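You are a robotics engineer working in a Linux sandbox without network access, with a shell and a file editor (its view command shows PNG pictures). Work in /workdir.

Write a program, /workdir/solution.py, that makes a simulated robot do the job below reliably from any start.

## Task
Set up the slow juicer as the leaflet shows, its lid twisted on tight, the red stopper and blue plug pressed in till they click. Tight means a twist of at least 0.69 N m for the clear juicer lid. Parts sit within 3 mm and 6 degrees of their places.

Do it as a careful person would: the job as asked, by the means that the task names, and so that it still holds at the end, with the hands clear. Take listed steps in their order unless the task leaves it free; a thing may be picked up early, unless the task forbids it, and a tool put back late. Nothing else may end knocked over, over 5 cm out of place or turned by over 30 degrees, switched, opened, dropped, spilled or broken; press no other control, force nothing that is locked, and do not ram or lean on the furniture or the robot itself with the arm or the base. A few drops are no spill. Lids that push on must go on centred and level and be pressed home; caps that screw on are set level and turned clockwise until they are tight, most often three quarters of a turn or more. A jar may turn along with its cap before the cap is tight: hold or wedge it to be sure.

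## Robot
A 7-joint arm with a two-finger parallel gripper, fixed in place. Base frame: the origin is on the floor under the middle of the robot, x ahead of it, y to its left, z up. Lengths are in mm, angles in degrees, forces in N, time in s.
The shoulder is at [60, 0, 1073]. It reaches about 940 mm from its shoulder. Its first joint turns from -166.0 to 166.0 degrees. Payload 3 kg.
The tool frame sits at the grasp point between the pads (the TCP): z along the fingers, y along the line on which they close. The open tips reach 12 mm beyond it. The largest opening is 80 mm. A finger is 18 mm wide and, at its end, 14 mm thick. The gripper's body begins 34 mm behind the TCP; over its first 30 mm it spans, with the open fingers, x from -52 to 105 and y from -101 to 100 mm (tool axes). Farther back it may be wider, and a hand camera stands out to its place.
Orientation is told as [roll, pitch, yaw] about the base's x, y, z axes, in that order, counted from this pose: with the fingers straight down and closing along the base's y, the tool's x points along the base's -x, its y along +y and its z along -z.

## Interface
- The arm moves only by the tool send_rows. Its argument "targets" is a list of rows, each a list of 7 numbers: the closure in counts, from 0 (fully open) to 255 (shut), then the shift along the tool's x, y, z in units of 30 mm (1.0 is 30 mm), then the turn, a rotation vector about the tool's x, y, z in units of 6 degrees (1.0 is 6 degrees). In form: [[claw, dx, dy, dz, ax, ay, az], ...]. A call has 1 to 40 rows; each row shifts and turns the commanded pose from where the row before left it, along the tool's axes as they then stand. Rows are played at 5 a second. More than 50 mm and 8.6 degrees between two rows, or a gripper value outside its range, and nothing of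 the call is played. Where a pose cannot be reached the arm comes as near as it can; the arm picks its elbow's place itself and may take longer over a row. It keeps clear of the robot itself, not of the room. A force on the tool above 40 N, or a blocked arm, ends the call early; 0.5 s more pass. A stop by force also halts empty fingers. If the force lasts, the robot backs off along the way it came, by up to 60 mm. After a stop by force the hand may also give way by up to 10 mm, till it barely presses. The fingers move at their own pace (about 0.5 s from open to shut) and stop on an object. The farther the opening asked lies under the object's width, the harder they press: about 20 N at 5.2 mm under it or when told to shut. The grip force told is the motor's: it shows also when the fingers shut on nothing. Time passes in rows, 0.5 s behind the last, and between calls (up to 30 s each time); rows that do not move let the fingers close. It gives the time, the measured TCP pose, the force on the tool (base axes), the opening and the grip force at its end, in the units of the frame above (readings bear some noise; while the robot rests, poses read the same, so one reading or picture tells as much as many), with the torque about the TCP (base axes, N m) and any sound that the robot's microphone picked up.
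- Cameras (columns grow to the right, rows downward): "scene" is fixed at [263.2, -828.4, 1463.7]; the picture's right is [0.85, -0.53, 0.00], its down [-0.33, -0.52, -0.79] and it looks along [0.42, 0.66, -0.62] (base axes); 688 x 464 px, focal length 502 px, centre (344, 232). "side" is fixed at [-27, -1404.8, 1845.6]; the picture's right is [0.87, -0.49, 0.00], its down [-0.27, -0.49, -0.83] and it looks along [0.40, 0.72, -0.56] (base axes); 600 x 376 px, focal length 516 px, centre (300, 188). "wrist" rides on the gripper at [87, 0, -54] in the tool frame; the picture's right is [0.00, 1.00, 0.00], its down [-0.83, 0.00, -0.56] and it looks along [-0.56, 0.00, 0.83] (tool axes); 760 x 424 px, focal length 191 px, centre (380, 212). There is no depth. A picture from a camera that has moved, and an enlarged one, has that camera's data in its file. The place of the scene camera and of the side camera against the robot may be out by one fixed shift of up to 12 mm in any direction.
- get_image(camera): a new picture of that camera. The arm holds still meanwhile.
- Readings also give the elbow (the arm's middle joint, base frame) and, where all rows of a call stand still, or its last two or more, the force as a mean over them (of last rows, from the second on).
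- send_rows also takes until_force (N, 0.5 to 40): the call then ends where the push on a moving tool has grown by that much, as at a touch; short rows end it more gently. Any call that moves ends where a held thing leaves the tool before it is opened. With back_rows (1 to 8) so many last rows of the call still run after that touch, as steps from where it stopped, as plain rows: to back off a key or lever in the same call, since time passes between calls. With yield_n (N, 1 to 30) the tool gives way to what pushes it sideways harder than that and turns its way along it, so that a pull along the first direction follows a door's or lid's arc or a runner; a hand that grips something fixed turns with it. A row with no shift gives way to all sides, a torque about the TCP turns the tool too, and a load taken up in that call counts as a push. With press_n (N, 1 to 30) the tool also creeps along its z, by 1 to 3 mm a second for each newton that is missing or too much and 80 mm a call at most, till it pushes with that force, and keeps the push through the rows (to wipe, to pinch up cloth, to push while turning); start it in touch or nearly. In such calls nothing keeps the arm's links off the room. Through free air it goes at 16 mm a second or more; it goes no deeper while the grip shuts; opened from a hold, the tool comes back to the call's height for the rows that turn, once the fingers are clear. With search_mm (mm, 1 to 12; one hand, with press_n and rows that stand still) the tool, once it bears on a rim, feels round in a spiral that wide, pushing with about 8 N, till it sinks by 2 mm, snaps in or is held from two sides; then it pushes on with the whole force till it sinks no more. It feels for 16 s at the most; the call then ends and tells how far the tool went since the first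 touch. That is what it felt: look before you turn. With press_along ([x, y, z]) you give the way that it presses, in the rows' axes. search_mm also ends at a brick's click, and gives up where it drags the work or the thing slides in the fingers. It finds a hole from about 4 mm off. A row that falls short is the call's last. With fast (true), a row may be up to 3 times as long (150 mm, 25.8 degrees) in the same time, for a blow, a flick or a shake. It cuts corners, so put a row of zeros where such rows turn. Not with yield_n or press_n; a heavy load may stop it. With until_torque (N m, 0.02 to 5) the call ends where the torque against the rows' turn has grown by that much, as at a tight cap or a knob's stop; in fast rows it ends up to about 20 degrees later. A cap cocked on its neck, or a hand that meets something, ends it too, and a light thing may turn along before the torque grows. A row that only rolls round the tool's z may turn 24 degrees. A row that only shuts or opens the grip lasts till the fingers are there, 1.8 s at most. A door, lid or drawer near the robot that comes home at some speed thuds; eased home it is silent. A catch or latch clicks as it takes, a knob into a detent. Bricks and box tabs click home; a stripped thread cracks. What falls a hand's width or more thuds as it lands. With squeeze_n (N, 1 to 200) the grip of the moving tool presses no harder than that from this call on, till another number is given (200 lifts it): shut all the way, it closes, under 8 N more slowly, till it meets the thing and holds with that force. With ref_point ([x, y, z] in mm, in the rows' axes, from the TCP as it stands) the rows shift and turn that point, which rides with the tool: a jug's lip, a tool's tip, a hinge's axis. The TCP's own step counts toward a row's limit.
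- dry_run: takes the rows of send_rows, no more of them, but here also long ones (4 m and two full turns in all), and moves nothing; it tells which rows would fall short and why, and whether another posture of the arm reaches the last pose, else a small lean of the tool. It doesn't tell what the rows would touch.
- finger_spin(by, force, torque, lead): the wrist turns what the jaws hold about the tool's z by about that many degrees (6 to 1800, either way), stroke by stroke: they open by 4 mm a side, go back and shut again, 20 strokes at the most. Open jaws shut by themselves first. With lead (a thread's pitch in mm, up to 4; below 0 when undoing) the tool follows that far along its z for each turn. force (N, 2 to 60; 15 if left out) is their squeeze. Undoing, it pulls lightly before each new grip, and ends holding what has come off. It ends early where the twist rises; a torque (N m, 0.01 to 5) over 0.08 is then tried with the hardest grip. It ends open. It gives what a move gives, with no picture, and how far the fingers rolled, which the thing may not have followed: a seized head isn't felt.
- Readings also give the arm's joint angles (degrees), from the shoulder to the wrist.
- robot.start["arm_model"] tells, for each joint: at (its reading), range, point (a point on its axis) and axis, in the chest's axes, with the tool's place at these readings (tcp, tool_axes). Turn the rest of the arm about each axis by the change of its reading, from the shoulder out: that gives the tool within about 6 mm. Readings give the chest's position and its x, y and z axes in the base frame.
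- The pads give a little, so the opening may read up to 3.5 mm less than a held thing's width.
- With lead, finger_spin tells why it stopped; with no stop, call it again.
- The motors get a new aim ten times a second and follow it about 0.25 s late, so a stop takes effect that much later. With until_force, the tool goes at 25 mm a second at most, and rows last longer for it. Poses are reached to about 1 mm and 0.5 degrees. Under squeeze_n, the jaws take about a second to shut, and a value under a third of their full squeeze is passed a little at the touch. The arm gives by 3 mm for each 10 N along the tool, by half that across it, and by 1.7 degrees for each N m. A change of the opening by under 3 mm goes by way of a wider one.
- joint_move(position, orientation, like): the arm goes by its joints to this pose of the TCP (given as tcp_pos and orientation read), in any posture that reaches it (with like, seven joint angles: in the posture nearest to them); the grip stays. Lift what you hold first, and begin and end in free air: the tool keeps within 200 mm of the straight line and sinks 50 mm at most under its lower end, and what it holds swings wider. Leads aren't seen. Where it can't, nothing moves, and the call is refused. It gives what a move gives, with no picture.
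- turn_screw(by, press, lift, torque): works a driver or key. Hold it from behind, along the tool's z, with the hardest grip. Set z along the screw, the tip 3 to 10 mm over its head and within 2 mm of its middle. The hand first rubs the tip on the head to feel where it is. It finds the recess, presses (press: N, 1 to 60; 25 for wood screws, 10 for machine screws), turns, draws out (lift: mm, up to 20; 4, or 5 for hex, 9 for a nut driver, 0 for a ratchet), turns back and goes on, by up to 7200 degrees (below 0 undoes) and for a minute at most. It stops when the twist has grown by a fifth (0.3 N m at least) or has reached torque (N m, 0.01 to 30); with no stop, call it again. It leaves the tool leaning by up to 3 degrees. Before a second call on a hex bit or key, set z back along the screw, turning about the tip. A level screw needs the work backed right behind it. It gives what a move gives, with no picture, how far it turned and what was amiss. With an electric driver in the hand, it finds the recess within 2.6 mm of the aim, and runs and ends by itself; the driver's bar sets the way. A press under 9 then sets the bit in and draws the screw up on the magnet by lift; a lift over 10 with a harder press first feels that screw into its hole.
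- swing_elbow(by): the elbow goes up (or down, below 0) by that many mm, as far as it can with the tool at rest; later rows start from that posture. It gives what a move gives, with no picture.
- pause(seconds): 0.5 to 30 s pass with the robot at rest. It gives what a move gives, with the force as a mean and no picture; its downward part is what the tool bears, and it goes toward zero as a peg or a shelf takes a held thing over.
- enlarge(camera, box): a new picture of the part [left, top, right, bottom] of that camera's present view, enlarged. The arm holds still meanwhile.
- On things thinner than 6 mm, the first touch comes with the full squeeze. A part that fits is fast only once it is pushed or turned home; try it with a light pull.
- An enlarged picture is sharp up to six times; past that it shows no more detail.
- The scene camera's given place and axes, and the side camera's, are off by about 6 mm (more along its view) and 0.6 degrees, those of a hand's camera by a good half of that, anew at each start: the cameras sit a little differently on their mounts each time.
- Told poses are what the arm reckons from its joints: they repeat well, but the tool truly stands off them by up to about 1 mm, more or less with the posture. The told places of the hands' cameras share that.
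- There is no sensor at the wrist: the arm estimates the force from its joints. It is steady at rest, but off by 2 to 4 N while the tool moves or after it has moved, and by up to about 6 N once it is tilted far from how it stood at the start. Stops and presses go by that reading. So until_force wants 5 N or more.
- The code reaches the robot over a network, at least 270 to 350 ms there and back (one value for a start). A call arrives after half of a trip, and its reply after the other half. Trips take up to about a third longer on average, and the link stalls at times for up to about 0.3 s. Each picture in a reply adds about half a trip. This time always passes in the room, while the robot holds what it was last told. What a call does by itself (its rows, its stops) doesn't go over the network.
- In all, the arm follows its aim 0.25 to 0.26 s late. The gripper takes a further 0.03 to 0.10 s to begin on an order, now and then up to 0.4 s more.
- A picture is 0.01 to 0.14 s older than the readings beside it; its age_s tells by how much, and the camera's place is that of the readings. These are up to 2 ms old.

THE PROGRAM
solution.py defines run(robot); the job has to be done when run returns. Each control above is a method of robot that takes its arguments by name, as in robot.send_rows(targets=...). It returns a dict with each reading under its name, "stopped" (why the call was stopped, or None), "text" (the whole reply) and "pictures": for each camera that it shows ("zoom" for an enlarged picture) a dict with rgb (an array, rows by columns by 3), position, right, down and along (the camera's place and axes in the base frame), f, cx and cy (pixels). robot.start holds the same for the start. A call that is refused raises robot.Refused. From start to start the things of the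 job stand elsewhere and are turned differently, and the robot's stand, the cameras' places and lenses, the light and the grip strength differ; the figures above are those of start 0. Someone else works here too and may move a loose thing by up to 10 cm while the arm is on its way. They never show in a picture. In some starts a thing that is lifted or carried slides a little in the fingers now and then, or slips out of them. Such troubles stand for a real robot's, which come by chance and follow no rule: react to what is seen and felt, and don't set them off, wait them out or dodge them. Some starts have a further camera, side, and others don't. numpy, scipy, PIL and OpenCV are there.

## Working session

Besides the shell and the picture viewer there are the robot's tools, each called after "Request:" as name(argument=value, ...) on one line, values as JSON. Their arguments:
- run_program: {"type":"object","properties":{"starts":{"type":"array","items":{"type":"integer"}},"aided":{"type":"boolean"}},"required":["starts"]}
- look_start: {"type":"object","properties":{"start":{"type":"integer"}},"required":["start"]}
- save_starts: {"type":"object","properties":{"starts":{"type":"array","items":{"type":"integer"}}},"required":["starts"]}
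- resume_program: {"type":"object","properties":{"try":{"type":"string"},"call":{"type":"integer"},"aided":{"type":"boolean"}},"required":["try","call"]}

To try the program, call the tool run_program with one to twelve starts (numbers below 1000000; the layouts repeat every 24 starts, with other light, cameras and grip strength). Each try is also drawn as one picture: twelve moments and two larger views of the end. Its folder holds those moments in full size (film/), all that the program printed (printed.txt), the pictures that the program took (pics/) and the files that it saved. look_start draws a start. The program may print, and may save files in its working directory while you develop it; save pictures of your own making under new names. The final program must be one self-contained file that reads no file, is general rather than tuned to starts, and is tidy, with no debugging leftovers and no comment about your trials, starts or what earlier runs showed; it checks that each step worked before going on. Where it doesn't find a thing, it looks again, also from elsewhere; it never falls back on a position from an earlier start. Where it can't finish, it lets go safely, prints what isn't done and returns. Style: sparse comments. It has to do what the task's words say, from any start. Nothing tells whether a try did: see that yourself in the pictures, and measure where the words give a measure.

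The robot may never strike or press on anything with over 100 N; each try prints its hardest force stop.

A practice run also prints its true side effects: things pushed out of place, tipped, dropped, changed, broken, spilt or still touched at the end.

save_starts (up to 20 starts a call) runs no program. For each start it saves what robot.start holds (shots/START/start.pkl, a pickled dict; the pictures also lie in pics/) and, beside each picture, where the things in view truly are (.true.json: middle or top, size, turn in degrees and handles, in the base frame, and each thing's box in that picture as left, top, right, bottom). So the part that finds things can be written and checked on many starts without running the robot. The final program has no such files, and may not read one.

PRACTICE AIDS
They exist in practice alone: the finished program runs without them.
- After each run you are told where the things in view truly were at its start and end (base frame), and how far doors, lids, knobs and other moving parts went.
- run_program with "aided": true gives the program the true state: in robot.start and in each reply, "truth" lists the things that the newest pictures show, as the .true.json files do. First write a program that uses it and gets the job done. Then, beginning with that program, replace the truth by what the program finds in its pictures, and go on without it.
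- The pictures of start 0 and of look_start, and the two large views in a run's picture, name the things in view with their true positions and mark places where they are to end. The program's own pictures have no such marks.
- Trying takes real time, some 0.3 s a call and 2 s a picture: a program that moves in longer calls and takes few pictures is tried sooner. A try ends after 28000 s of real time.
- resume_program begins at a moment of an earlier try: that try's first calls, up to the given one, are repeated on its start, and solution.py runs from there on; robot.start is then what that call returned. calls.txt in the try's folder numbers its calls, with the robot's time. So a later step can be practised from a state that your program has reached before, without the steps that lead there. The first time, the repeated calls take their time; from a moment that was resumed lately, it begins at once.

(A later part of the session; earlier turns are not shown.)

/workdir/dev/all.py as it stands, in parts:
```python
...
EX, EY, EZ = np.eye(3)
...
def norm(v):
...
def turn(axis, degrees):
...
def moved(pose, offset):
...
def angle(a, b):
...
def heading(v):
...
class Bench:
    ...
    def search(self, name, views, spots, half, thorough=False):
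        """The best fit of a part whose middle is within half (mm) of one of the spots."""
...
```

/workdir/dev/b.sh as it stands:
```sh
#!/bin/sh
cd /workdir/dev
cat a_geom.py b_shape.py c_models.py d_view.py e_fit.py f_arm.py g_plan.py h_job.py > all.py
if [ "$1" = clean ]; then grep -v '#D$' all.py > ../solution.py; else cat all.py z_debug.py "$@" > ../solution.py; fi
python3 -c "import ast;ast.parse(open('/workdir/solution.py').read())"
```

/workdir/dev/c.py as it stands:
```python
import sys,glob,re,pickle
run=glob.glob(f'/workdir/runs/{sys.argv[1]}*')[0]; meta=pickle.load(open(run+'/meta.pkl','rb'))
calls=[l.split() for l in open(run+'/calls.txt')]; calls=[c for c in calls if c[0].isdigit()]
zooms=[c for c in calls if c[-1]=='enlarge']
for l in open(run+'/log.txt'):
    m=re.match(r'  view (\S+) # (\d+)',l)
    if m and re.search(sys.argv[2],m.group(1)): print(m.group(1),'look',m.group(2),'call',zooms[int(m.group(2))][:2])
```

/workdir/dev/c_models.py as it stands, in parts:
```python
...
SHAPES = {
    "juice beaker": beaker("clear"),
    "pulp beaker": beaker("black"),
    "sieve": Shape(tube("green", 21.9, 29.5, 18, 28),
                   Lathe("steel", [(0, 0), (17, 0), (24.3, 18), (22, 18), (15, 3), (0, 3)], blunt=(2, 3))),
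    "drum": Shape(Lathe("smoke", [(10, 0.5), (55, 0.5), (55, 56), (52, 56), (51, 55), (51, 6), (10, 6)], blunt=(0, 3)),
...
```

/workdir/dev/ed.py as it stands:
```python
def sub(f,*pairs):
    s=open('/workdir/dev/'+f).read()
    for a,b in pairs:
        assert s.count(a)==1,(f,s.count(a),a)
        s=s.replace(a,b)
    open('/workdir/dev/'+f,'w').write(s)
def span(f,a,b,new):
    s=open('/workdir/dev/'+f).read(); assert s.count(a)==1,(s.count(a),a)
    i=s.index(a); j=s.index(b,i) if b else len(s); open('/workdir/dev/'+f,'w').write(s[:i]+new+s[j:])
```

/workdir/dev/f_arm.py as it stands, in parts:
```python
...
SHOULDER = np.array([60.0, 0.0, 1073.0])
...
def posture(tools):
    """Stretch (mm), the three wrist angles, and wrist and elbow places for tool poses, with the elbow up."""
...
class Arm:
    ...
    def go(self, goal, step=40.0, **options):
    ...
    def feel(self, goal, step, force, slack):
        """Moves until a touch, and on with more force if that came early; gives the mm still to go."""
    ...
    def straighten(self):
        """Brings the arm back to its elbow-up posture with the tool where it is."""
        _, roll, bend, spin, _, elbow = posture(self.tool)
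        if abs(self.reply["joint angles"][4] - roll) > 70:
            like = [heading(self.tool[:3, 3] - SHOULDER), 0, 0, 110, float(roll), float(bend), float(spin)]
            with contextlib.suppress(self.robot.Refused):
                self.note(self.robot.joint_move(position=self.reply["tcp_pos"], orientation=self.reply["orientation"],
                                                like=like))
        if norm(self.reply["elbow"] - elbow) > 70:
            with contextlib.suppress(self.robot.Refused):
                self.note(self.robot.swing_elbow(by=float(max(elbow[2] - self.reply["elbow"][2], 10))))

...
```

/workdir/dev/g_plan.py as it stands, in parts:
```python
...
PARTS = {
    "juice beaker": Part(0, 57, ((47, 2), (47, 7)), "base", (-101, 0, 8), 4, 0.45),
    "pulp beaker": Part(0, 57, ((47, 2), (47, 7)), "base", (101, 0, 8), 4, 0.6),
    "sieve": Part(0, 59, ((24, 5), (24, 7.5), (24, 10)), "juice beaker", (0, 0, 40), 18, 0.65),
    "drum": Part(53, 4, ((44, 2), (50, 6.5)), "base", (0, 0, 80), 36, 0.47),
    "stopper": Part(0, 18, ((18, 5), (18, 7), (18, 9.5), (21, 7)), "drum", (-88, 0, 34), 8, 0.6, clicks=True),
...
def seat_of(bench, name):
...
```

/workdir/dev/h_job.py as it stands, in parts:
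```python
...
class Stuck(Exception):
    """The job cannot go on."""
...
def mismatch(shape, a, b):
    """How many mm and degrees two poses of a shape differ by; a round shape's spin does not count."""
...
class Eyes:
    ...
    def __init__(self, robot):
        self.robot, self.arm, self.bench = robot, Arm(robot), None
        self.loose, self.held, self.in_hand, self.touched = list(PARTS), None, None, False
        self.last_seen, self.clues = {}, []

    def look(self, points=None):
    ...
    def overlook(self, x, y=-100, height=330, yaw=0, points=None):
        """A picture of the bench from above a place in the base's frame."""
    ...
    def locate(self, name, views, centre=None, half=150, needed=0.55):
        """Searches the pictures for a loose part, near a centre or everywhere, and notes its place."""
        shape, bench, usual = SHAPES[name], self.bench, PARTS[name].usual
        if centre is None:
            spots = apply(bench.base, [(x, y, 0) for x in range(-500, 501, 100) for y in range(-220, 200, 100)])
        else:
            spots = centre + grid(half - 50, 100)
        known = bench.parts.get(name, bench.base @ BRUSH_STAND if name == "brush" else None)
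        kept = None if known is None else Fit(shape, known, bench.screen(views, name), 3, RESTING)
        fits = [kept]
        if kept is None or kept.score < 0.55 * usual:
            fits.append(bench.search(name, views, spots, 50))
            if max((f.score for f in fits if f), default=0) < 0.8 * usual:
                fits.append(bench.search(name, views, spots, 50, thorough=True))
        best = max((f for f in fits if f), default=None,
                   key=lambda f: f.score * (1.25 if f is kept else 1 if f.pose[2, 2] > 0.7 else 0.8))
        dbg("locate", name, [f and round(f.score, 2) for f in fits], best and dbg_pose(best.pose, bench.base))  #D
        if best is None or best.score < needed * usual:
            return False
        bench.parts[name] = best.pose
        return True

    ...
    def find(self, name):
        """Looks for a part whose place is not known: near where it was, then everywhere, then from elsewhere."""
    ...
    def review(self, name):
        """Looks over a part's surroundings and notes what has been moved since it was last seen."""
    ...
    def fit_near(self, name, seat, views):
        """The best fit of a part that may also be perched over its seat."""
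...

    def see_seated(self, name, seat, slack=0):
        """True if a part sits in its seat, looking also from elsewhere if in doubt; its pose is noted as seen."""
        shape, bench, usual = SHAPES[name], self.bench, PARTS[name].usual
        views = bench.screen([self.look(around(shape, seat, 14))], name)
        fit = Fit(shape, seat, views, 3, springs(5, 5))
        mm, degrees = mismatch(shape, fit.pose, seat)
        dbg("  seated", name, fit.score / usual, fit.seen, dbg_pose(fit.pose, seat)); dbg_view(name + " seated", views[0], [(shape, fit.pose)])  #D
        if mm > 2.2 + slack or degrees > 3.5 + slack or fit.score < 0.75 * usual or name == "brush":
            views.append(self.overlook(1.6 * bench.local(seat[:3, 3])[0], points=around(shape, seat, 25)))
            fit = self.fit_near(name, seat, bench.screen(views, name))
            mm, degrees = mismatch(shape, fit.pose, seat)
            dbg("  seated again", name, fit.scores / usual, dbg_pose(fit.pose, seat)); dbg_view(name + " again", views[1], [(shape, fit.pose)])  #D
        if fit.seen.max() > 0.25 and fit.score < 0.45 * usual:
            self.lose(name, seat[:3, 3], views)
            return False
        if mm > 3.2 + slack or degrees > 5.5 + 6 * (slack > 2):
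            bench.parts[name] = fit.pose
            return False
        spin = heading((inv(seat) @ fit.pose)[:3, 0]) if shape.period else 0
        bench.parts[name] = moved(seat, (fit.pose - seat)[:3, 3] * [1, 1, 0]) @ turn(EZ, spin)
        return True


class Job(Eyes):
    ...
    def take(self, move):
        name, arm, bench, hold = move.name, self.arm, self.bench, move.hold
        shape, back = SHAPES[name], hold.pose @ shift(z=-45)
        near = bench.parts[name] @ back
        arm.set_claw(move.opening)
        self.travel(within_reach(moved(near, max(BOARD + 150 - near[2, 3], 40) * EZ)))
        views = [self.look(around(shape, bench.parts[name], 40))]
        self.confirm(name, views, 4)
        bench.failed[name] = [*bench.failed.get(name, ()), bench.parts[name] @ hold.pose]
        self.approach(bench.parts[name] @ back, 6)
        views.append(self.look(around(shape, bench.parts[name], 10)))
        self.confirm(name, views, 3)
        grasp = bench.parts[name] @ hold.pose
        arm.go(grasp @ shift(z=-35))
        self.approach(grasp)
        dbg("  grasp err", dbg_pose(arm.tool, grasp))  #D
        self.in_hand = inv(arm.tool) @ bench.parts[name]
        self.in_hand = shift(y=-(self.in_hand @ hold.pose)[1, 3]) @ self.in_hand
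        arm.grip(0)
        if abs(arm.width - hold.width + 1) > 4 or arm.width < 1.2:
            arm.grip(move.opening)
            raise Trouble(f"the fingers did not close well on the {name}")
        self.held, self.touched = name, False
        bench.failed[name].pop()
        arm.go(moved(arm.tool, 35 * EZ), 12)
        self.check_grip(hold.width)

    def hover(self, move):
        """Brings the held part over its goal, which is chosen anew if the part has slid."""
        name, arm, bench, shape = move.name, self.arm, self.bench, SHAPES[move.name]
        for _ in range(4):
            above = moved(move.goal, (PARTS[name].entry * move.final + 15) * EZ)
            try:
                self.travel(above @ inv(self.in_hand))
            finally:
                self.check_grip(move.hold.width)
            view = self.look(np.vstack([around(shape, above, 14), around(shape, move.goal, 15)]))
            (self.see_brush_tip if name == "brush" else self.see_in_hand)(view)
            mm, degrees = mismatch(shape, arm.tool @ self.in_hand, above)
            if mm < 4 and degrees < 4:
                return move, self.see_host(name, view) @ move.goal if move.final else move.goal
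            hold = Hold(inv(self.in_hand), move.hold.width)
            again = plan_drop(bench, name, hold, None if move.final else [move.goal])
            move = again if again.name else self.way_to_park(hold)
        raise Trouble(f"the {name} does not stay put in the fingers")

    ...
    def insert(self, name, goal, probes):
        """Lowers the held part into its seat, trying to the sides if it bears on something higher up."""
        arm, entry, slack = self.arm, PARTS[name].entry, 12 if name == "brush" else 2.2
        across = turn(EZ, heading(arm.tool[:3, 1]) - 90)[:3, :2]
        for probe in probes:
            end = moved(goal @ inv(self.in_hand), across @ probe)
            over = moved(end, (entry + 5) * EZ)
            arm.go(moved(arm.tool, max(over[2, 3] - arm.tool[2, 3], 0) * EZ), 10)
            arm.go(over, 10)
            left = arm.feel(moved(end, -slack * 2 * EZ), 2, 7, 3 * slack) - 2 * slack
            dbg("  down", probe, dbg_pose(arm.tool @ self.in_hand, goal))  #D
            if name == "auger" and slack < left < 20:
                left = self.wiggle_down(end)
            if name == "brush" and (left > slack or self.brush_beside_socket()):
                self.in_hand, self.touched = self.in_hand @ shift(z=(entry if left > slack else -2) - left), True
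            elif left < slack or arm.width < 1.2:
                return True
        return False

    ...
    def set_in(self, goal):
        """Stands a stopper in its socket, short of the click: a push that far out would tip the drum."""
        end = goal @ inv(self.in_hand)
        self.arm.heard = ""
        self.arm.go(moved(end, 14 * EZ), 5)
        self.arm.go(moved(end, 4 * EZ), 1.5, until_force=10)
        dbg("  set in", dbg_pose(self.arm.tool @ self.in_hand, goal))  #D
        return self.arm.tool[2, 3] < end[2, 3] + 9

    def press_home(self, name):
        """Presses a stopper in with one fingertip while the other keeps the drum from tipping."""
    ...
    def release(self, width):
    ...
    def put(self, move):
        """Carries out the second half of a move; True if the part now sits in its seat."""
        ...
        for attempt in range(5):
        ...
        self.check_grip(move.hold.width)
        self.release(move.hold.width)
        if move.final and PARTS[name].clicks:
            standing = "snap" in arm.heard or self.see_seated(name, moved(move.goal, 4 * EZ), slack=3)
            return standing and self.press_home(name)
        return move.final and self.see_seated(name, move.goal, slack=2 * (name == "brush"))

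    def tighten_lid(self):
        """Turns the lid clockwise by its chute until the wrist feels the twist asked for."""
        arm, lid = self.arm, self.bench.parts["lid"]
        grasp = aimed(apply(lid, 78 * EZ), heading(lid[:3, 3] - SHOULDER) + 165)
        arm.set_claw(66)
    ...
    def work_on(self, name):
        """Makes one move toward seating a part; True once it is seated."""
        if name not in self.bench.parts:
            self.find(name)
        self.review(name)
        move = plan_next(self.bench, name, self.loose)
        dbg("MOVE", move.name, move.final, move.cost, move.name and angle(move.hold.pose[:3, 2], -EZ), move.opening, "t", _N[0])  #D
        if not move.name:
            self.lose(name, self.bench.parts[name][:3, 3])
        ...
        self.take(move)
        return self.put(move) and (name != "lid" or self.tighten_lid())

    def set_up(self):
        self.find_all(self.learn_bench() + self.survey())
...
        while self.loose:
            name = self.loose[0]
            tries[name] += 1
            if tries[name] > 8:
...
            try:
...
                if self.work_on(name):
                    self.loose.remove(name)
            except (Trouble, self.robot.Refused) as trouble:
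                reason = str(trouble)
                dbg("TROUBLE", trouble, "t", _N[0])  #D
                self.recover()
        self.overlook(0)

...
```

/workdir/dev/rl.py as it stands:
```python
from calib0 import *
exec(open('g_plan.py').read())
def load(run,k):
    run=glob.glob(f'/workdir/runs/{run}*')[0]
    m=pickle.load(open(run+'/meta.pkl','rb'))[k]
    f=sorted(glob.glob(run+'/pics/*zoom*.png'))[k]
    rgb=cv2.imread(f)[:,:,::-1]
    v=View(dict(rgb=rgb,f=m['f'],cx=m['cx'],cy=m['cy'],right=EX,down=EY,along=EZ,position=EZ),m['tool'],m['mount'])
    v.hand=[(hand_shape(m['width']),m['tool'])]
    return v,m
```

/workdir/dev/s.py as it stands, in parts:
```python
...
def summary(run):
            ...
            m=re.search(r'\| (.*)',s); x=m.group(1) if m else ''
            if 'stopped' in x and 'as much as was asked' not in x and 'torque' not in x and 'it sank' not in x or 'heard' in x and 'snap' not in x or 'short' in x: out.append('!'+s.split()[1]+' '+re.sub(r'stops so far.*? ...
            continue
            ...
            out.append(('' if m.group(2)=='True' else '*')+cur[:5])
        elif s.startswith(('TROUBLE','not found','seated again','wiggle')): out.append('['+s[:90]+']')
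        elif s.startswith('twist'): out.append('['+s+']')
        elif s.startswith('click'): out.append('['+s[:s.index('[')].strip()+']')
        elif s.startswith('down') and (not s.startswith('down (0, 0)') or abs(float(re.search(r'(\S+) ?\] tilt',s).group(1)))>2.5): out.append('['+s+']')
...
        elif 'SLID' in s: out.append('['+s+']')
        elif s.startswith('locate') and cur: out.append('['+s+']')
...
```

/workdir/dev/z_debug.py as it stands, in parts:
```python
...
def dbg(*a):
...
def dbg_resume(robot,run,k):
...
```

```bash
cd /workdir && cat > dev/l.sh <<'E'
#!/bin/sh
grep -v "travel err" | sed 's/; the commanded pose now.*//; s/the force on the tool changed by as much as was asked/force/; s/stops so far: [0-9]*, the hardest at [0-9]* N//; s/mean force: \[[^]]*\]//; s/^ *//' | cut -c1-${1:-190}
E
chmod +x dev/l.sh; cat runs/019*/log.txt | dev/l.sh 260
```

```text
. 468.4 p [259.6, 585.4, 1019.1] F [-0.7, 1.8, 0.1] T [-0.21, -0.1, -0.07] w 23.7 21.9 | 2.13 times; it has an f, cx and cy of its own
. 470.1 p [261.1, 584.8, 1017.4] F [-0.4, 1.9, -1.2] T [-0.3, 0.14, -0.03] w 23.7 21.9 | 
in hand 0.45 0.48 [1.] tool [ 1.6 -0.  -0.1] d=[ 0.  -1.6  0.4] tilt=0.9 yaw=-0.0 
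host 0.2 [0.1] d=[ 0.1 -0.  -0. ] tilt=0.0 yaw=-0.0
view v000_auger_hover # 0
. 472.3 p [261.1, 584.7, 1017.2] F [-0.2, 1.8, -0.4] T [-0.3, 0.1, -0.01] w 23.7 22.4 | 
. 473.4 p [261.5, 585.0, 1007.0] F [-2.4, 1.2, 0.9] T [-0.16, -0.08, -0.05] w 23.7 22.2 | 
. 480.2 p [260.0, 585.5, 953.8] F [-1.7, 1.2, 2.9] T [-0.25, -0.05, 0.08] w 23.7 22.2 | stopped in row 30: force
. 482.1 p [261.6, 585.8, 953.7] F [-1.1, 3.3, 4.1] T [-0.38, -0.14, -0.01] w 23.7 22.5 | stopped in row 5: force
down (0, 0) d=[-0.6  0.1 15.4] tilt=0.2 yaw=-0.0
. 486.5 p [260.3, 585.6, 941.9] F [-2.1, 1.7, -1.9] T [-0.24, -0.19, 0.21] w 23.7 22.1 | 
wiggle 36 3.58
. 488.0 p [260.3, 585.6, 939.1] F [-1.8, 0.6, 0.8] T [-0.11, -0.08, 0.09] w 23.7 22.2 | stopped in row 3: force
. 489.2 p [260.7, 584.8, 939.1] F [0.1, 1.0, 0.8] T [-0.26, 0.02, -0.13] w 31.7 0.1 | 
. 490.9 p [267.1, 589.5, 983.5] F [-2.2, 1.1, 1.1] T [-0.13, -0.19, -0.11] w 31.7 0.1 | 
seated auger 1.1 [1.] d=[ 0.3 -0.9  0.3] tilt=0.5 yaw=-0.0
view v001_auger_seated # 1
True
```

```bash
cd /workdir/dev && sed -i 's/                print(f"Trying again, as {trouble}.")\n//' h_job.py && python3 - <<'E'
from ed import *
sub('h_job.py',('''                print(f"Trying again, as {trouble}.")
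''',''),('''        tries = dict.fromkeys(PARTS, 0)
''','''        tries, reason = dict.fromkeys(PARTS, 0), None
'''),('''                raise Stuck(f"the {name} could not be put in its place")
''','''                raise Stuck(reason or f"the {name} does not go into its place")
'''),('''                if self.work_on(name):
''','''                reason = None
                if self.work_on(name):
'''),('''                dbg("TROUBLE", trouble, "t", _N[0])  #D
''','''                reason = str(trouble)
                dbg("TROUBLE", trouble, "t", _N[0])  #D
'''),('tries[name] > 12','tries[name] > 8'))
s=open('s.py').read()
s=s.replace("'searched','base guess')","'wiggle')").replace("""        elif 'SLID' in s""","""        elif s.startswith('down') and (not s.startswith('down (0, 0)') or abs(float(re.search(r'(\\S+) ?\\] tilt',s).group(1)))>2.5): out.append('['+s+']')
        elif s.startswith(('tip','beside')): out.append('['+s+']')
        elif 'SLID' in s""").replace("' '.join(s.split()[:5])","s[:s.index('[')].strip()").replace("x[:130]","re.sub(r'stops so far.*? N / ','',x)[:90]")
open('s.py','w').write(s)
E
./b.sh && sed -n '/def insert/,/def release/p' h_job.py | head -5
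```

```text
    def insert(self, name, goal, probes):
        """Lowers the held part into its seat, trying to the sides if it bears on something higher up."""
        arm, entry, slack = self.arm, PARTS[name].entry, 12 if name == "brush" else 2.2
        across = turn(EZ, heading(arm.tool[:3, 1]) - 90)[:3, :2]
        for probe in probes:
```

Request:
run_program(starts=[3,5,6,7])

```text
start 3: the program ran to its end; ended at 919 s after 388 calls; force stops 0; side effects: none; picture: runs/020_start3/film.png
truly, at the start (base frame, mm): clear juice beaker middle [418.0, 491.0, 791.0], turned -45.0 degrees; black pulp beaker middle [677.0, 146.0, 791.0], turned 120.0 degrees; green froth sieve middle [703.0, 283.0, 776.0], turned -170.0 degrees; clear juicing drum middle [469.0, 751.0, 790.0], turned 31.0 degrees; yellow shaft seal middle [361.0, 428.0, 763.0], turned 97.0 degrees; white wiper frame middle [215.0, 747.0, 790.0], turned 176.0 degrees; gold strainer basket middle [317.0, 524.0, 800.0], turned -126.0 degrees; brown auger middle [603.0, 313.0, 805.0], turned -45.0 degrees; red hopper middle [915.0, 229.0, 783.0], turned 124.0 degrees; black pusher middle [500.0, 308.0, 801.0], turned 33.0 degrees; orange cleaning brush middle [550.0, 352.0, 818.0], turned -45.0 degrees; clear juicer lid middle [796.0, 375.0, 810.0], turned -45.0 degrees; red spout stopper middle [595.0, 397.0, 774.0], turned -40.0 degrees; blue pulp plug middle [421.0, 390.0, 774.0], turned -161.0 degrees
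truly, at the end (base frame, mm): clear juice beaker middle [542.0, 587.0, 799.0], turned 95.0 degrees; black pulp beaker middle [686.0, 444.0, 799.0], turned 120.0 degrees; green froth sieve middle [543.0, 587.0, 824.0], turned -161.0 degrees; clear juicing drum middle [613.0, 516.0, 870.0], turned -46.0 degrees; yellow shaft seal middle [614.0, 515.0, 854.0], turned -160.0 degrees; white wiper frame middle [613.0, 515.0, 880.0], turned 135.0 degrees; gold strainer basket middle [614.0, 515.0, 886.0], turned 53.0 degrees; brown auger middle [614.0, 515.0, 903.0], turned 70.0 degrees; red hopper middle [614.0, 515.0, 991.0], turned 109.0 degrees; black pusher middle [613.0, 515.0, 989.0], turned -102.0 degrees; orange cleaning brush middle [624.0, 428.0, 826.0], turned -96.0 degrees; clear juicer lid middle [614.0, 515.0, 936.0], turned -56.0 degrees; red spout stopper middle [553.0, 579.0, 888.0], turned 19.0 degrees; blue pulp plug middle [673.0, 453.0, 888.0], turned -74.0 degrees; juicer motor base middle [614.0, 515.0, 820.0], turned -45.0 degrees; beige prep board middle [571.0, 472.0, 767.0], turned -45.0 degrees
The juicer is set up.

start 5: the program ran to its end; ended at 240 s after 103 calls; force stops 0; side effects: none; picture: runs/020_start5/film.png
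truly, at the start (base frame, mm): clear juice beaker middle [418.0, 421.0, 791.0], turned -45.0 degrees; black pulp beaker middle [867.0, 54.0, 779.0], turned 83.0 degrees; green froth sieve middle [667.0, 179.0, 776.0], turned -45.0 degrees; clear juicing drum middle [511.0, 736.0, 787.0], turned 15.0 degrees; yellow shaft seal middle [594.0, 257.0, 768.0], turned 30.0 degrees; white wiper frame middle [211.0, 602.0, 794.0], turned -63.0 degrees; gold strainer basket middle [327.0, 472.0, 800.0], turned -54.0 degrees; brown auger middle [629.0, 105.0, 805.0], turned 171.0 degrees; red hopper middle [895.0, 211.0, 783.0], turned -114.0 degrees; black pusher middle [767.0, 115.0, 801.0], turned -94.0 degrees; orange cleaning brush middle [550.0, 281.0, 818.0], turned -45.0 degrees; clear juicer lid middle [796.0, 304.0, 810.0], turned -45.0 degrees; red spout stopper middle [436.0, 536.0, 774.0], turned -158.0 degrees; blue pulp plug middle [718.0, 240.0, 774.0], turned -112.0 degrees; juicer motor base middle [614.0, 444.0, 820.0], turned -45.0 degrees; beige prep board middle [571.0, 402.0, 767.0], turned -45.0 degrees
truly, at the end (base frame, mm): clear juice beaker middle [542.0, 516.0, 799.0], turned 125.0 degrees; black pulp beaker middle [685.0, 372.0, 799.0], turned -167.0 degrees; green froth sieve middle [542.0, 516.0, 824.0], turned -131.0 degrees; clear juicing drum middle [511.0, 736.0, 787.0], turned 15.0 degrees; yellow shaft seal middle [594.0, 257.0, 768.0], turned 30.0 degrees; white wiper frame middle [211.0, 602.0, 794.0], turned -63.0 degrees; gold strainer basket middle [327.0, 472.0, 800.0], turned -54.0 degrees; brown auger middle [629.0, 105.0, 805.0], turned 171.0 degrees; red hopper middle [895.0, 211.0, 783.0], turned -114.0 degrees;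 black pusher middle [767.0, 115.0, 801.0], turned -95.0 degrees; orange cleaning brush middle [550.0, 281.0, 818.0], turned -45.0 degrees; clear juicer lid middle [796.0, 304.0, 810.0], turned -45.0 degrees; red spout stopper middle [436.0, 536.0, 774.0], turned -158.0 degrees; blue pulp plug middle [718.0, 240.0, 774.0], turned -112.0 degrees
Stopped, as the sieve was not found. Not done: sieve, drum, stopper, plug, seal, wiper, strainer, auger, lid, hopper, pusher, brush.

start 6: the program ran to its end; ended at 340 s after 131 calls; force stops 0; side effects: none; picture: runs/020_start6/film.png
truly, at the start (base frame, mm): clear juice beaker middle [286.0, 610.0, 791.0], turned 106.0 degrees; black pulp beaker middle [694.0, -30.0, 791.0], turned 48.0 degrees; green froth sieve middle [917.0, 22.0, 764.0], turned 132.0 degrees; clear juicing drum middle [450.0, 674.0, 790.0], turned 41.0 degrees; yellow shaft seal middle [648.0, 98.0, 768.0], turned -111.0 degrees; white wiper frame middle [204.0, 491.0, 794.0], turned -134.0 degrees; gold strainer basket middle [350.0, 432.0, 800.0], turned -45.0 degrees; brown auger middle [583.0, 161.0, 805.0], turned 153.0 degrees; red hopper middle [882.0, 126.0, 783.0], turned -45.0 degrees; black pusher middle [800.0, 8.0, 801.0], turned 118.0 degrees; orange cleaning brush middle [550.0, 211.0, 818.0], turned -45.0 degrees; clear juicer lid middle [740.0, 177.0, 810.0], turned -47.0 degrees; red spout stopper middle [402.0, 277.0, 774.0], turned 35.0 degrees; blue pulp plug middle [619.0, 232.0, 774.0], turned -155.0 degrees
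truly, at the end (base frame, mm): clear juice beaker middle [542.0, 445.0, 799.0], turned -165.0 degrees; black pulp beaker middle [686.0, 302.0, 799.0], turned 48.0 degrees; green froth sieve middle [542.0, 445.0, 824.0], turned 102.0 degrees; clear juicing drum middle [613.0, 375.0, 870.0], turned -47.0 degrees; yellow shaft seal middle [648.0, 98.0, 768.0], turned -111.0 degrees; white wiper frame middle [204.0, 491.0, 794.0], turned -134.0 degrees; gold strainer basket middle [350.0, 432.0, 800.0], turned -45.0 degrees; brown auger middle [583.0, 161.0, 805.0], turned 153.0 degrees; red hopper middle [882.0, 126.0, 783.0], turned -45.0 degrees; black pusher middle [800.0, 8.0, 801.0], turned 118.0 degrees; orange cleaning brush middle [550.0, 211.0, 818.0], turned -45.0 degrees; clear juicer lid middle [740.0, 177.0, 810.0], turned -47.0 degrees; red spout stopper middle [504.0, 364.0, 771.0], turned -36.0 degrees; blue pulp plug middle [619.0, 232.0, 774.0], turned -155.0 degrees; juicer motor base middle [614.0, 373.0, 820.0], turned -45.0 degrees; beige prep board middle [571.0, 331.0, 767.0], turned -45.0 degrees
Stopped, as the arm did not get where it was sent. Not done: stopper, plug, seal, wiper, strainer, auger, lid, hopper, pusher, brush.

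start 7: the program ran to its end; ended at 690 s after 304 calls; force stops 0; side effects: none; picture: runs/020_start7/film.png
truly, at the start (base frame, mm): clear juice beaker middle [619.0, 479.0, 786.0], turned -33.0 degrees; black pulp beaker middle [901.0, -72.0, 779.0], turned -4.0 degrees; green froth sieve middle [571.0, 22.0, 776.0], turned 45.0 degrees; clear juicing drum middle [388.0, 583.0, 790.0], turned -149.0 degrees; yellow shaft seal middle [430.0, 181.0, 768.0], turned -103.0 degrees; white wiper frame middle [186.0, 486.0, 792.0], turned 95.0 degrees; gold strainer basket middle [310.0, 350.0, 800.0], turned 159.0 degrees; brown auger middle [721.0, -57.0, 805.0], turned 22.0 degrees; red hopper middle [813.0, -8.0, 783.0], turned 138.0 degrees; black pusher middle [928.0, 82.0, 801.0], turned 49.0 degrees; orange cleaning brush middle [550.0, 140.0, 818.0], turned -45.0 degrees; clear juicer lid middle [796.0, 163.0, 810.0], turned -45.0 degrees; red spout stopper middle [706.0, 124.0, 774.0], turned 162.0 degrees; blue pulp plug middle [681.0, 388.0, 774.0], turned -17.0 degrees; juicer motor base middle [614.0, 303.0, 820.0], turned -45.0 degrees; beige prep board middle [571.0, 260.0, 767.0], turned -45.0 degrees
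truly, at the end (base frame, mm): clear juice beaker middle [542.0, 376.0, 799.0], turned -132.0 degrees; black pulp beaker middle [686.0, 231.0, 799.0], turned 166.0 degrees; green froth sieve middle [542.0, 376.0, 824.0], turned 35.0 degrees; clear juicing drum middle [613.0, 304.0, 870.0], turned -48.0 degrees; yellow shaft seal middle [614.0, 303.0, 854.0], turned 66.0 degrees; white wiper frame middle [614.0, 304.0, 880.0], turned 133.0 degrees; gold strainer basket middle [613.0, 303.0, 886.0], turned -43.0 degrees; brown auger middle [614.0, 303.0, 903.0], turned 66.0 degrees; red hopper middle [613.0, 304.0, 991.0], turned 129.0 degrees; black pusher middle [613.0, 304.0, 989.0], turned -31.0 degrees; orange cleaning brush middle [624.0, 216.0, 826.0], turned -95.0 degrees; clear juicer lid middle [613.0, 303.0, 936.0], turned -127.0 degrees; red spout stopper middle [554.0, 368.0, 888.0], turned -121.0 degrees; blue pulp plug middle [671.0, 240.0, 888.0], turned -90.0 degrees; juicer motor base middle [614.0, 303.0, 820.0], turned -45.0 degrees; beige prep board middle [571.0, 260.0, 767.0], turned -45.0 degrees
The juicer is set up.
```

```bash
cd /workdir; python3 dev/s.py 020
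```

```text
020_start3 grip 27.8 juice pulp  sieve [TROUBLE the sieve is not where it was t 178.2] [locate sieve [None, 0.75] [ 275.7 -186.5 0.1] t0.0 y-90.0] sieve [down (0, 0) [-0.3 -0.1 2.8] t0.4 y-0.3] [down (0, 0) [0.3 0.3 2.8] t0.2 y-0.2] [down (2.5, 0) [-0.6 1.9 3. ] t0.1 y-0.1] [down (-2.5, 0) [ 0.4 -2. 2.7] t0.1 y-0.1] [down (2.5, 0) [-0.8 1.8 3. ] t0.2 y0.1] [down (-2.5, 0) [-0.3 -2.2 2.6] t0.4 y0.2] [down (0, 2.5) [-2.2 0. 2.8] t0.2 y-0.4] [down (0, -2.5) [1.6 0.1 2.1] t0.5 y-0.3] drum *auger stopp [click 17 snap 0.0] plug [click 17 2.7] [click 24 snap -0.2] *seal seal wiper strai auger [down (0, 0) [ 1.4 -1. 15. ] t0.4 y0.2] [wiggle 36 0.48] lid [twist 0.95 True 102.9 0.21 snap] hoppe pushe brush [tip False 0.5 [-0. -0. -4.2] t0.0 y0.0] [down (0, 0) [ 0.5 0.5 24.5] t0.1 y-0.2] [tip True 0.5 [ 3.2 0.5 -0.2] t2.5 y-0.0] [beside 0.0] [seated again brush [1.4 1.5] [ 0.4 -0.3 0.3] t1.2 y0.0] | The juicer is set up.
020_start5 grip 35.8 juice pulp  sieve [TROUBLE the sieve is not where it was t 157.8] [locate sieve [None, 0.73] [269.8 -94.4 0. ] t0.0 y0.0] sieve [in hand 0.35 0.76 [1.] tool [1.3 0.1 4. ] [ 0.4 -1.3 -4. ] t0.2 y-0.0 SLID] !192.7 stopped in row 5: the held thing left the tool; the commanded pose is now the measured one [TROUBLE the sieve is not in the fingers t 192.7] [locate sieve [None, 0.24, 0.22] [-107.7 34.7 4.3] t16.3 y-0.8] [locate sieve [None, 0.2, 0.27] [-98.5 9.2 33.8] t107.8 y-103.9] [locate sieve [None, 0.13, 0.21] [-98.6 9.1 33.8] t107.8 y-103.1] | Stopped, as the sieve was not found. Not done: sieve, drum, stopper, plug, seal, wiper, strainer, auger, lid, hopper, pusher, brush.
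020_start6 grip 40.6 juice pulp  sieve drum stopp !288.9 out of reach, approached as far as the arm can: row 9 (row 9: joint 1 at its end (1 is at  [TROUBLE the arm did not get where it was sent t 288.9] !290.2 out of reach, approached as far as the arm can: row 1 (row 1: joint 1 at its end (1 is at  !299.4 out of reach, approached as far as the arm can: row 3 (row 3: joint 1 at its end (1 is at  !300.9 out of reach, approached as far as the arm can: row 3 (row 3: joint 1 at its end (1 is at  [TROUBLE the arm did not get where it was sent t 300.9] !302.3 out of reach, approached as far as the arm can: row 2 (row 2: joint 1 at its end (1 is at  !303.4 out of reach, approached as far as the arm can: row 1 (row 1: joint 1 at its end (1 is at  [TROUBLE the arm did not get where it was sent t 303.4] !304.4 out of reach, approached as far as the arm can: row 1 (row 1: joint 1 at its end (1 is at  [TROUBLE the arm did not get where it was sent t 304.4] !305.5 out of reach, approached as far as the arm can: row 1 (row 1: joint 1 at its end (1 is at  [TROUBLE the arm did not get where it was sent t 305.5] !306.7 out of reach, approached as far as the arm can: row 1 (row 1: joint 1 at its end (1 is at  [TROUBLE the arm did not get where it was sent t 306.7] [locate stopper [0.0, 0.34, 0.35] [-77.5 -82.8 -9.6] t18.4 y45.0] stopp [TROUBLE the stopper is not where it was t 322.0] [locate stopper [None, 0.32, 0.32] [-68.5 -85. -2.2] t22.4 y134.9] !340.0 out of reach, approached as far as the arm can: row 8 (row 8: joint 1 at its end (1 is at  [TROUBLE the arm did not get where it was sent t 340.0] | Stopped, as the arm did not get where it was sent. Not done: stopper, plug, seal, wiper, strainer, auger, lid, hopper, pusher, brush.
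020_start7 grip 43.8 juice pulp  sieve drum stopp [click 17 snap 0.2] plug [seated again plug [1.4 1.4] [ 0.6 -1.1 2.5] t1.9 y-0.0] [click 17 2.9] [click 24 snap -0.3] seal wiper strai auger [down (0, 0) [ 1.1 0.3 15. ] t0.1 y-0.0] [wiggle 36 9.98] lid [twist 0.95 True 95.9 0.17 snap] hoppe pushe brush [tip False 0.5 [ 0. 0. -0.2] t0.0 y-0.0] [beside 0.0] [seated again brush [1.7 1.6] [ 0.2 -0.4 0. ] t0.8 y0.0] | The juicer is set up.
```

```bash
cd /workdir && python3 dev/s.py 020_start5 -v 150 195 -r | cut -c1-170; echo; grep -n "travel err\|MOVE\|joint 1" runs/020_start6/log.txt | sed 's/d=\[[^]]*\] tilt=[^ ]* yaw=[^ ]*//; s/ F \[.*|/ /' | cut -c1-330 | sed -n 10,42p
```

```text
. 153.0 p [674.7, 182.1, 913.0] F [0.5, 0.4, 0.6] w 77.3 0.1 |
travel err d=[-0.3 0.6 -1.1] tilt=0.1 yaw=-0.1 strain 0.0 elbow [-5. 15.6 -1.2] [23.3, 31.6, -7.9, 96.1, 4.7, 62.5, -1.6]
confirm sieve [1.3] [1.] d=[0.4 0.6 0. ] tilt=0.1 yaw=0.0
view v013_sieve # 20
. 157.8 p [674.1, 180.8, 834.5] F [0.2, -0.3, -0.1] w 77.3 0.1 |
confirm sieve [1.3 0. ] [1. 1.] d=[0. 0. 0.] tilt=0.0 yaw=0.0
view v014_sieve # 21
TROUBLE the sieve is not where it was t 157.8
. 160.7 p [679.9, 182.2, 869.1] F [-0.6, 0.9, -1.4] w 77.3 0.0 |
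. 163.6 p [639.2, 278.0, 1092.1] F [-0.9, 1.0, -1.9] w 77.3 0.0 |
travel err d=[-0.5 -0.6 -0.1] tilt=0.1 yaw=0.1 strain 0.0 elbow [-0.2 0.5 0.4] [26.0, 15.8, -0.4, 94.4, 0.2, 69.7, -19.4]
. 166.4 p [766.7, 150.3, 1090.8] F [-0.8, 0.0, -1.3] w 77.3 0.1 |
travel err d=[-0.2 -1. 1.2] tilt=0.1 yaw=0.2 strain 0.23 elbow [-1.7 5.6 -0.2] [14.8, 33.2, -4.0, 68.2, 2.2, 78.8, -33.9]
locate sieve [None, 0.73] d=[269.8 -94.4 0. ] tilt=0.0 yaw=0.0
. 168.9 p [732.9, 182.2, 1092.7] F [-0.8, -1.5, -1.6] w 77.3 0.2 |
travel err d=[ 1.1 0.4 -0.7] tilt=0.2 yaw=-0.3 strain 0.0 elbow [-2.7 8.2 0.3] [19.5, 27.1, -5.7, 77.6, 2.6, 75.6, -31.5]
MOVE sieve True 2.74 0.0 77 t 168.9
. 173.2 p [738.8, 187.8, 912.8] F [0.0, 0.2, -1.0] w 77.3 0.1 |
travel err d=[-1.4 -0.4 -0.8] tilt=0.1 yaw=0.1 strain 0.0 elbow [-1.3 3.8 -0.1] [16.8, 36.9, -1.5, 88.8, 1.1, 54.2, -50.0]
confirm sieve [1.4] [1.] d=[0.1 0.5 0. ] tilt=0.1 yaw=0.0
view v015_sieve # 25
. 177.7 p [737.3, 186.9, 836.9] F [-0.5, -0.5, -1.2] w 77.3 0.0 |
confirm sieve [1.4 1.4] [1. 1.] d=[-0.3 -0.3 -0. ] tilt=0.0 yaw=0.0
view v016_sieve # 26
. 179.3 p [738.6, 187.3, 829.1] F [-1.4, 0.2, -1.6] w 77.3 0.0 |
. 181.8 p [737.0, 186.8, 793.2] F [0.0, -0.4, -0.2] w 77.3 0.0 |
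grasp err d=[0.5 0.8 0.3] tilt=0.2 yaw=0.1
. 183.6 p [737.1, 186.6, 793.4] F [-0.1, -0.2, -0.6] w 56.4 34.9 | 
. 185.1 p [737.0, 186.5, 828.9] F [0.2, 0.2, -1.4] w 56.4 34.8 |
. 189.5 p [541.8, 517.3, 873.6] F [-0.4, -0.7, -0.5] w 56.2 34.1 |
travel err d=[0. 1.2 0.6] tilt=0.1 yaw=-0.5 strain 0.0 elbow [-16.3 15.1 -2.3] [54.6, 41.4, -9.4, 87.8, 7.9, 51.7, 67.3]
in hand 0.35 0.76 [1.] tool [1.3 0.1 4. ] d=[ 0.4 -1.3 -4. ] tilt=0.2 yaw=-0.0 SLID
. 192.7 p [542.7, 515.0, 876.5] F [-1.1, 0.0, -2.0] w 0.0 25.8 | stopped in row 5: the held thing left the tool; the commanded pose is now the measured one
travel err d=[-0.6 -0.4 1.7] tilt=0.1 yaw=0.5 strain 0.0 elbow [-15.6 14.8 -1.5] [54.5, 40.7, -9.3, 88.5, 7.6, 51.5, 68.3]
TROUBLE the sieve is not in the fingers t 192.7
. 195.0 p [542.8, 514.4, 911.4] F [0.0, 0.2, -1.8] w 0.0 25.9 |

43:  travel err  strain 0.0 elbow [15.3 -4.8 -0.2] [54.5, 12.1, 18.0, 100.4, -4.0, 68.1, 28.4]
48:MOVE juice beaker True 1.12 0.0 75 t 71.8
50:  travel err  strain 0.02 elbow [ 60.4 -22.6  -9. ] [43.2, 31.4, 29.6, 103.6, -19.7, 50.2, -153.3]
62:  travel err  strain 0.07 elbow [-29.7  32.1  -4.5] [57.6, 37.8, -16.5, 101.9, 14.7, 42.3, 68.1]
75:  travel err  strain 0.38 elbow [-1.1 25.4 -3.2] [16.7, 37.6, -18.6, 62.1, 11.0, 82.2, -45.2]
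84:MOVE pulp beaker True 1.23 0.0 75 t 113.9
86:  travel err  strain 0.0 elbow [ 1.2 16.1 -1.1] [4.6, 25.7, -8.2, 108.4, 6.1, 45.2, -152.0]
98:  travel err  strain 0.0 elbow [-1.8  3.3  0.1] [26.9, 42.4, -1.4, 91.6, 1.3, 46.0, -120.3]
111:  travel err  strain 0.71 elbow [ 1.  22.7 -3.4] [10.3, 43.4, -19.4, 52.9, 13.5, 85.4, -50.5]
117:MOVE sieve True 14.27 32.0 77 t 167.8
119:  travel err  strain 0.23 elbow [ 1.  15.1 -1.6] [3.5, 52.9, -7.3, 69.2, 40.7, 37.2, -63.4]
131:  travel err  strain 0.57 elbow [-125.   110.7  -46.8] [94.9, 43.1, -48.1, 119.5, 28.1, 9.6, 29.2]
144:  travel err  strain 0.0 elbow [-64.3  34.5 -10.4] [128.7, 16.8, -70.0, 106.6, 17.1, 68.3, 7.8]
150:MOVE drum True 0.82 0.0 22 t 212.8
152:  travel err  strain 0.0 elbow [-48.   31.  -10.9] [76.5, 47.6, -27.3, 75.6, 22.5, 61.7, -144.2]
164:  travel err  strain 0.0 elbow [-57.9  85.7 -21.8] [80.1, 31.2, -49.6, 108.9, 29.7, 53.6, -88.9]
178:  travel err  strain 0.0 elbow [-13.4  16.6  -1.3] [115.0, 4.5, -76.1, 114.0, 4.7, 65.0, -8.3]
183:MOVE stopper True 2.28 10.0 36 t 270.5
185:  travel err  strain 0.0 elbow [ 42.6 -48.8  -7.4] [142.1, -12.1, -102.0, 139.5, -21.2, 49.5, -9.1]
196:    . 288.9 p [533.2, 412.8, 946.4]  out of reach, approached as far as the arm can: row 9 (row 9: joint 1 at its end (1 is at the shoulder); short by 32.0 mm and 6.0 degrees)
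197:  travel err  strain 0.0 elbow [ 162.9 -145.7 -162.2] [163.7, -72.7, -91.5, 97.6, -75.6, 95.3, -18.2]
199:    . 290.2 p [532.2, 413.3, 947.2]  out of reach, approached as far as the arm can: row 1 (row 1: joint 1 at its end (1 is at the shoulder); short by 25.0 mm and 7.0 degrees)
200:  travel err  strain 0.0 elbow [ 165.6 -146.3 -169.9] [163.6, -74.3, -90.2, 97.6, -76.9, 96.7, -17.9]
204:    . 299.4 p [528.9, 417.5, 905.4]  out of reach, approached as far as the arm can: row 3 (row 3: joint 1 at its end (1 is at the shoulder); short by 12.0 mm and 0.0 degrees)
205:    . 300.9 p [530.8, 416.8, 1005.8]  out of reach, approached as far as the arm can: row 3 (row 3: joint 1 at its end (1 is at the shoulder); short by 12.0 mm and 0.0 degrees)
206:  travel err  strain 0.0 elbow [ 158.4 -126.4 -123.9] [163.8, -62.1, -92.6, 95.8, -65.6, 93.0, -21.0]
208:    . 302.3 p [532.5, 416.0, 1014.6]  out of reach, approached as far as the arm can: row 2 (row 2: joint 1 at its end (1 is at the shoulder); short by 9.0 mm and 0.0 degrees)
209:    . 303.4 p [534.2, 414.0, 1044.6]  out of reach, approached as far as the arm can: row 1 (row 1: joint 1 at its end (1 is at the shoulder); short by 9.0 mm and 0.0 degrees)
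210:  travel err  strain 0.0 elbow [ 150.9 -115.8 -105.3] [163.7, -56.9, -92.6, 93.2, -60.5, 93.5, -22.9]
212:    . 304.4 p [534.6, 413.0, 1059.3]  out of reach, approached as far as the arm can: row 1 (row 1: joint 1 at its end (1 is at the shoulder); short by 9.0 mm and 0.0 degrees)
213:  travel err  strain 0.0 elbow [ 147.9 -111.6  -99.4] [163.7, -55.0, -92.6, 92.2, -58.7, 94.0, -23.9]
215:    . 305.5 p [535.3, 412.9, 1072.1]  out of reach, approached as far as the arm can: row 1 (row 1: joint 1 at its end (1 is at the shoulder); short by 20.0 mm and 0.0 degrees)
216:  travel err  strain 0.0 elbow [ 144.  -107.5  -93.2] [164.0, -53.4, -92.8, 91.0, -57.1, 94.5, -24.4]
```

```bash
cd /workdir/dev && python3 - <<'E'
from ed import *
sub('f_arm.py',('''        _, roll, bend, spin, _, elbow = posture(self.tool)
        if abs(self.reply["joint angles"][4] - roll) > 70:
            like = [heading(self.tool[:3, 3] - SHOULDER), 0, 0, 110, float(roll), float(bend), float(spin)]
''','''        _, roll, bend, spin, wrist, elbow = posture(self.tool)
        joints, outward = self.reply["joint angles"], heading(wrist - SHOULDER)
        if abs(joints[4] - roll) > 70 or abs(joints[0] - outward) > 25:
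            pitch = 90 - angle(elbow - SHOULDER, (wrist - SHOULDER) * [1, 1, 0])
            like = [outward, pitch - 14.6, 0, joints[3], float(roll), float(bend), float(spin)]
'''))
sub('h_job.py',
('''            mm, degrees = mismatch(shape, arm.tool @ self.in_hand, above)
            if mm < 4 and degrees < 4:
''','''            pose = arm.tool @ self.in_hand
            if norm((pose - above)[:2, 3]) < 5 and mismatch(shape, pose, above)[1] < 4:
'''),
('12 if name == "brush" else 2.2','12 if name == "brush" else 4.5'),
('''arm.feel(moved(end, -slack * 2 * EZ), 2, 7, 3 * slack) - 2 * slack''','''arm.feel(moved(end, -slack * EZ), 2, 7, 2 * slack) - slack'''),
('''        self.release(move.hold.width)
        if move.final and PARTS[name].clicks:
            standing = "snap" in arm.heard or self.see_seated(name, moved(move.goal, 4 * EZ), slack=3)
            return standing and self.press_home(name)
        return move.final and self.see_seated(name, move.goal, slack=2 * (name == "brush"))
''','''        self.release(move.hold.width)
        return move.final and self.finish(name, move.goal)

    def finish(self, name, seat):
        """Checks a part that has been let go at its seat and makes it fast; True if all is well."""
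        if PARTS[name].clicks:
            standing = "snap" in self.arm.heard or self.see_seated(name, moved(seat, 4 * EZ), 6, 12)
            return standing and self.press_home(name)
        return self.see_seated(name, seat, 5 if name == "brush" else 3.2) and (name != "lid" or self.tighten_lid())
'''),
('def see_seated(self, name, seat, slack=0):','def see_seated(self, name, seat, most_mm=3.2, most_degrees=5.5):'),
('if mm > 2.2 + slack or degrees > 3.5 + slack or','if mm > 0.7 * most_mm or degrees > 0.65 * most_degrees or'),
('if mm > 3.2 + slack or degrees > 5.5 + 6 * (slack > 2):','if mm > most_mm or degrees > most_degrees:'),
('''        return self.put(move) and (name != "lid" or self.tighten_lid())''','''        return self.put(move)'''),
('''            self.find(name)
        self.review(name)''','''            self.find(name)
            seat = seat_of(self.bench, name)
            if mismatch(SHAPES[name], self.bench.parts[name], seat)[0] < 8 and self.in_seat(name, seat):
                return True
        self.review(name)'''.replace('''            if mismatch(SHAPES[name], self.bench.parts[name], seat)[0] < 8 and self.in_seat(name, seat):
                return True
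''','''            if mismatch(SHAPES[name], self.bench.parts[name], seat)[0] < 8:
                turned = SHAPES[name].period == 180 and self.bench.parts[name][:3, 0] @ seat[:3, 0] < 0
                return self.finish(name, seat @ turn(EZ, 180 * turned))
''').replace('''                turned = SHAPES[name].period == 180 and self.bench.parts[name][:3, 0] @ seat[:3, 0] < 0
                return self.finish(name, seat @ turn(EZ, 180 * turned))
''','''                return self.finish(name, seat)
''')),
('''            fits.append(bench.search(name, views, spots, 50))
''','''            fits.append(bench.search(name, views, spots, 50))
            if name == self.handled:
                fits.append(self.fit_near(name, seat_of(bench, name), views))
'''),
('self.last_seen, self.clues = {}, []','self.last_seen, self.clues, self.handled = {}, [], None'),
('''        self.held, self.touched = name, False
''','''        self.held, self.handled, self.touched = name, name if move.final else None, False
        arm.heard = ""
'''),
('''        self.arm.heard = ""
        self.arm.go(moved(end, 14 * EZ), 5)''','''        self.arm.go(moved(end, 14 * EZ), 5)'''),
)
E
python3 c.py 020_start6 'drum_seated|stopper$' ; python3 c.py 020_start5 'sieve'; grep -n "enlarge" ../runs/020_start5/calls.txt | sed -n 26,32p
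cat > x1.py <<'E'
def run(robot):
    job=dbg_resume(robot,'020_start6',int(open('/workdir/dev/look.txt').read())); arm=job.arm
    job.bench.parts['drum']=seat_of(job.bench,'drum'); job.loose.remove('drum')
    dbg(arm.reply['joint angles'])
    job.overlook(0); dbg(arm.reply['joint angles'])
    dbg(job.work_on('stopper'))
E
```

```text
v020_drum_seated look 28 call ['93', '266.9']
v021_stopper look 30 call ['97', '275.1']
v022_stopper look 31 call ['99', '279.8']
v024_stopper look 34 call ['123', '322.3']
v013_sieve look 20 call ['59', '153.4']
v014_sieve look 21 call ['61', '158.2']
v015_sieve look 25 call ['70', '173.6']
v016_sieve look 26 call ['72', '178.0']
70:70 173.6 s enlarge
72:72 178.0 s enlarge
78:78 189.9 s enlarge
82:82 199.1 s enlarge
84:84 201.8 s enlarge
86:86 208.1 s enlarge
88:88 211.0 s enlarge
```

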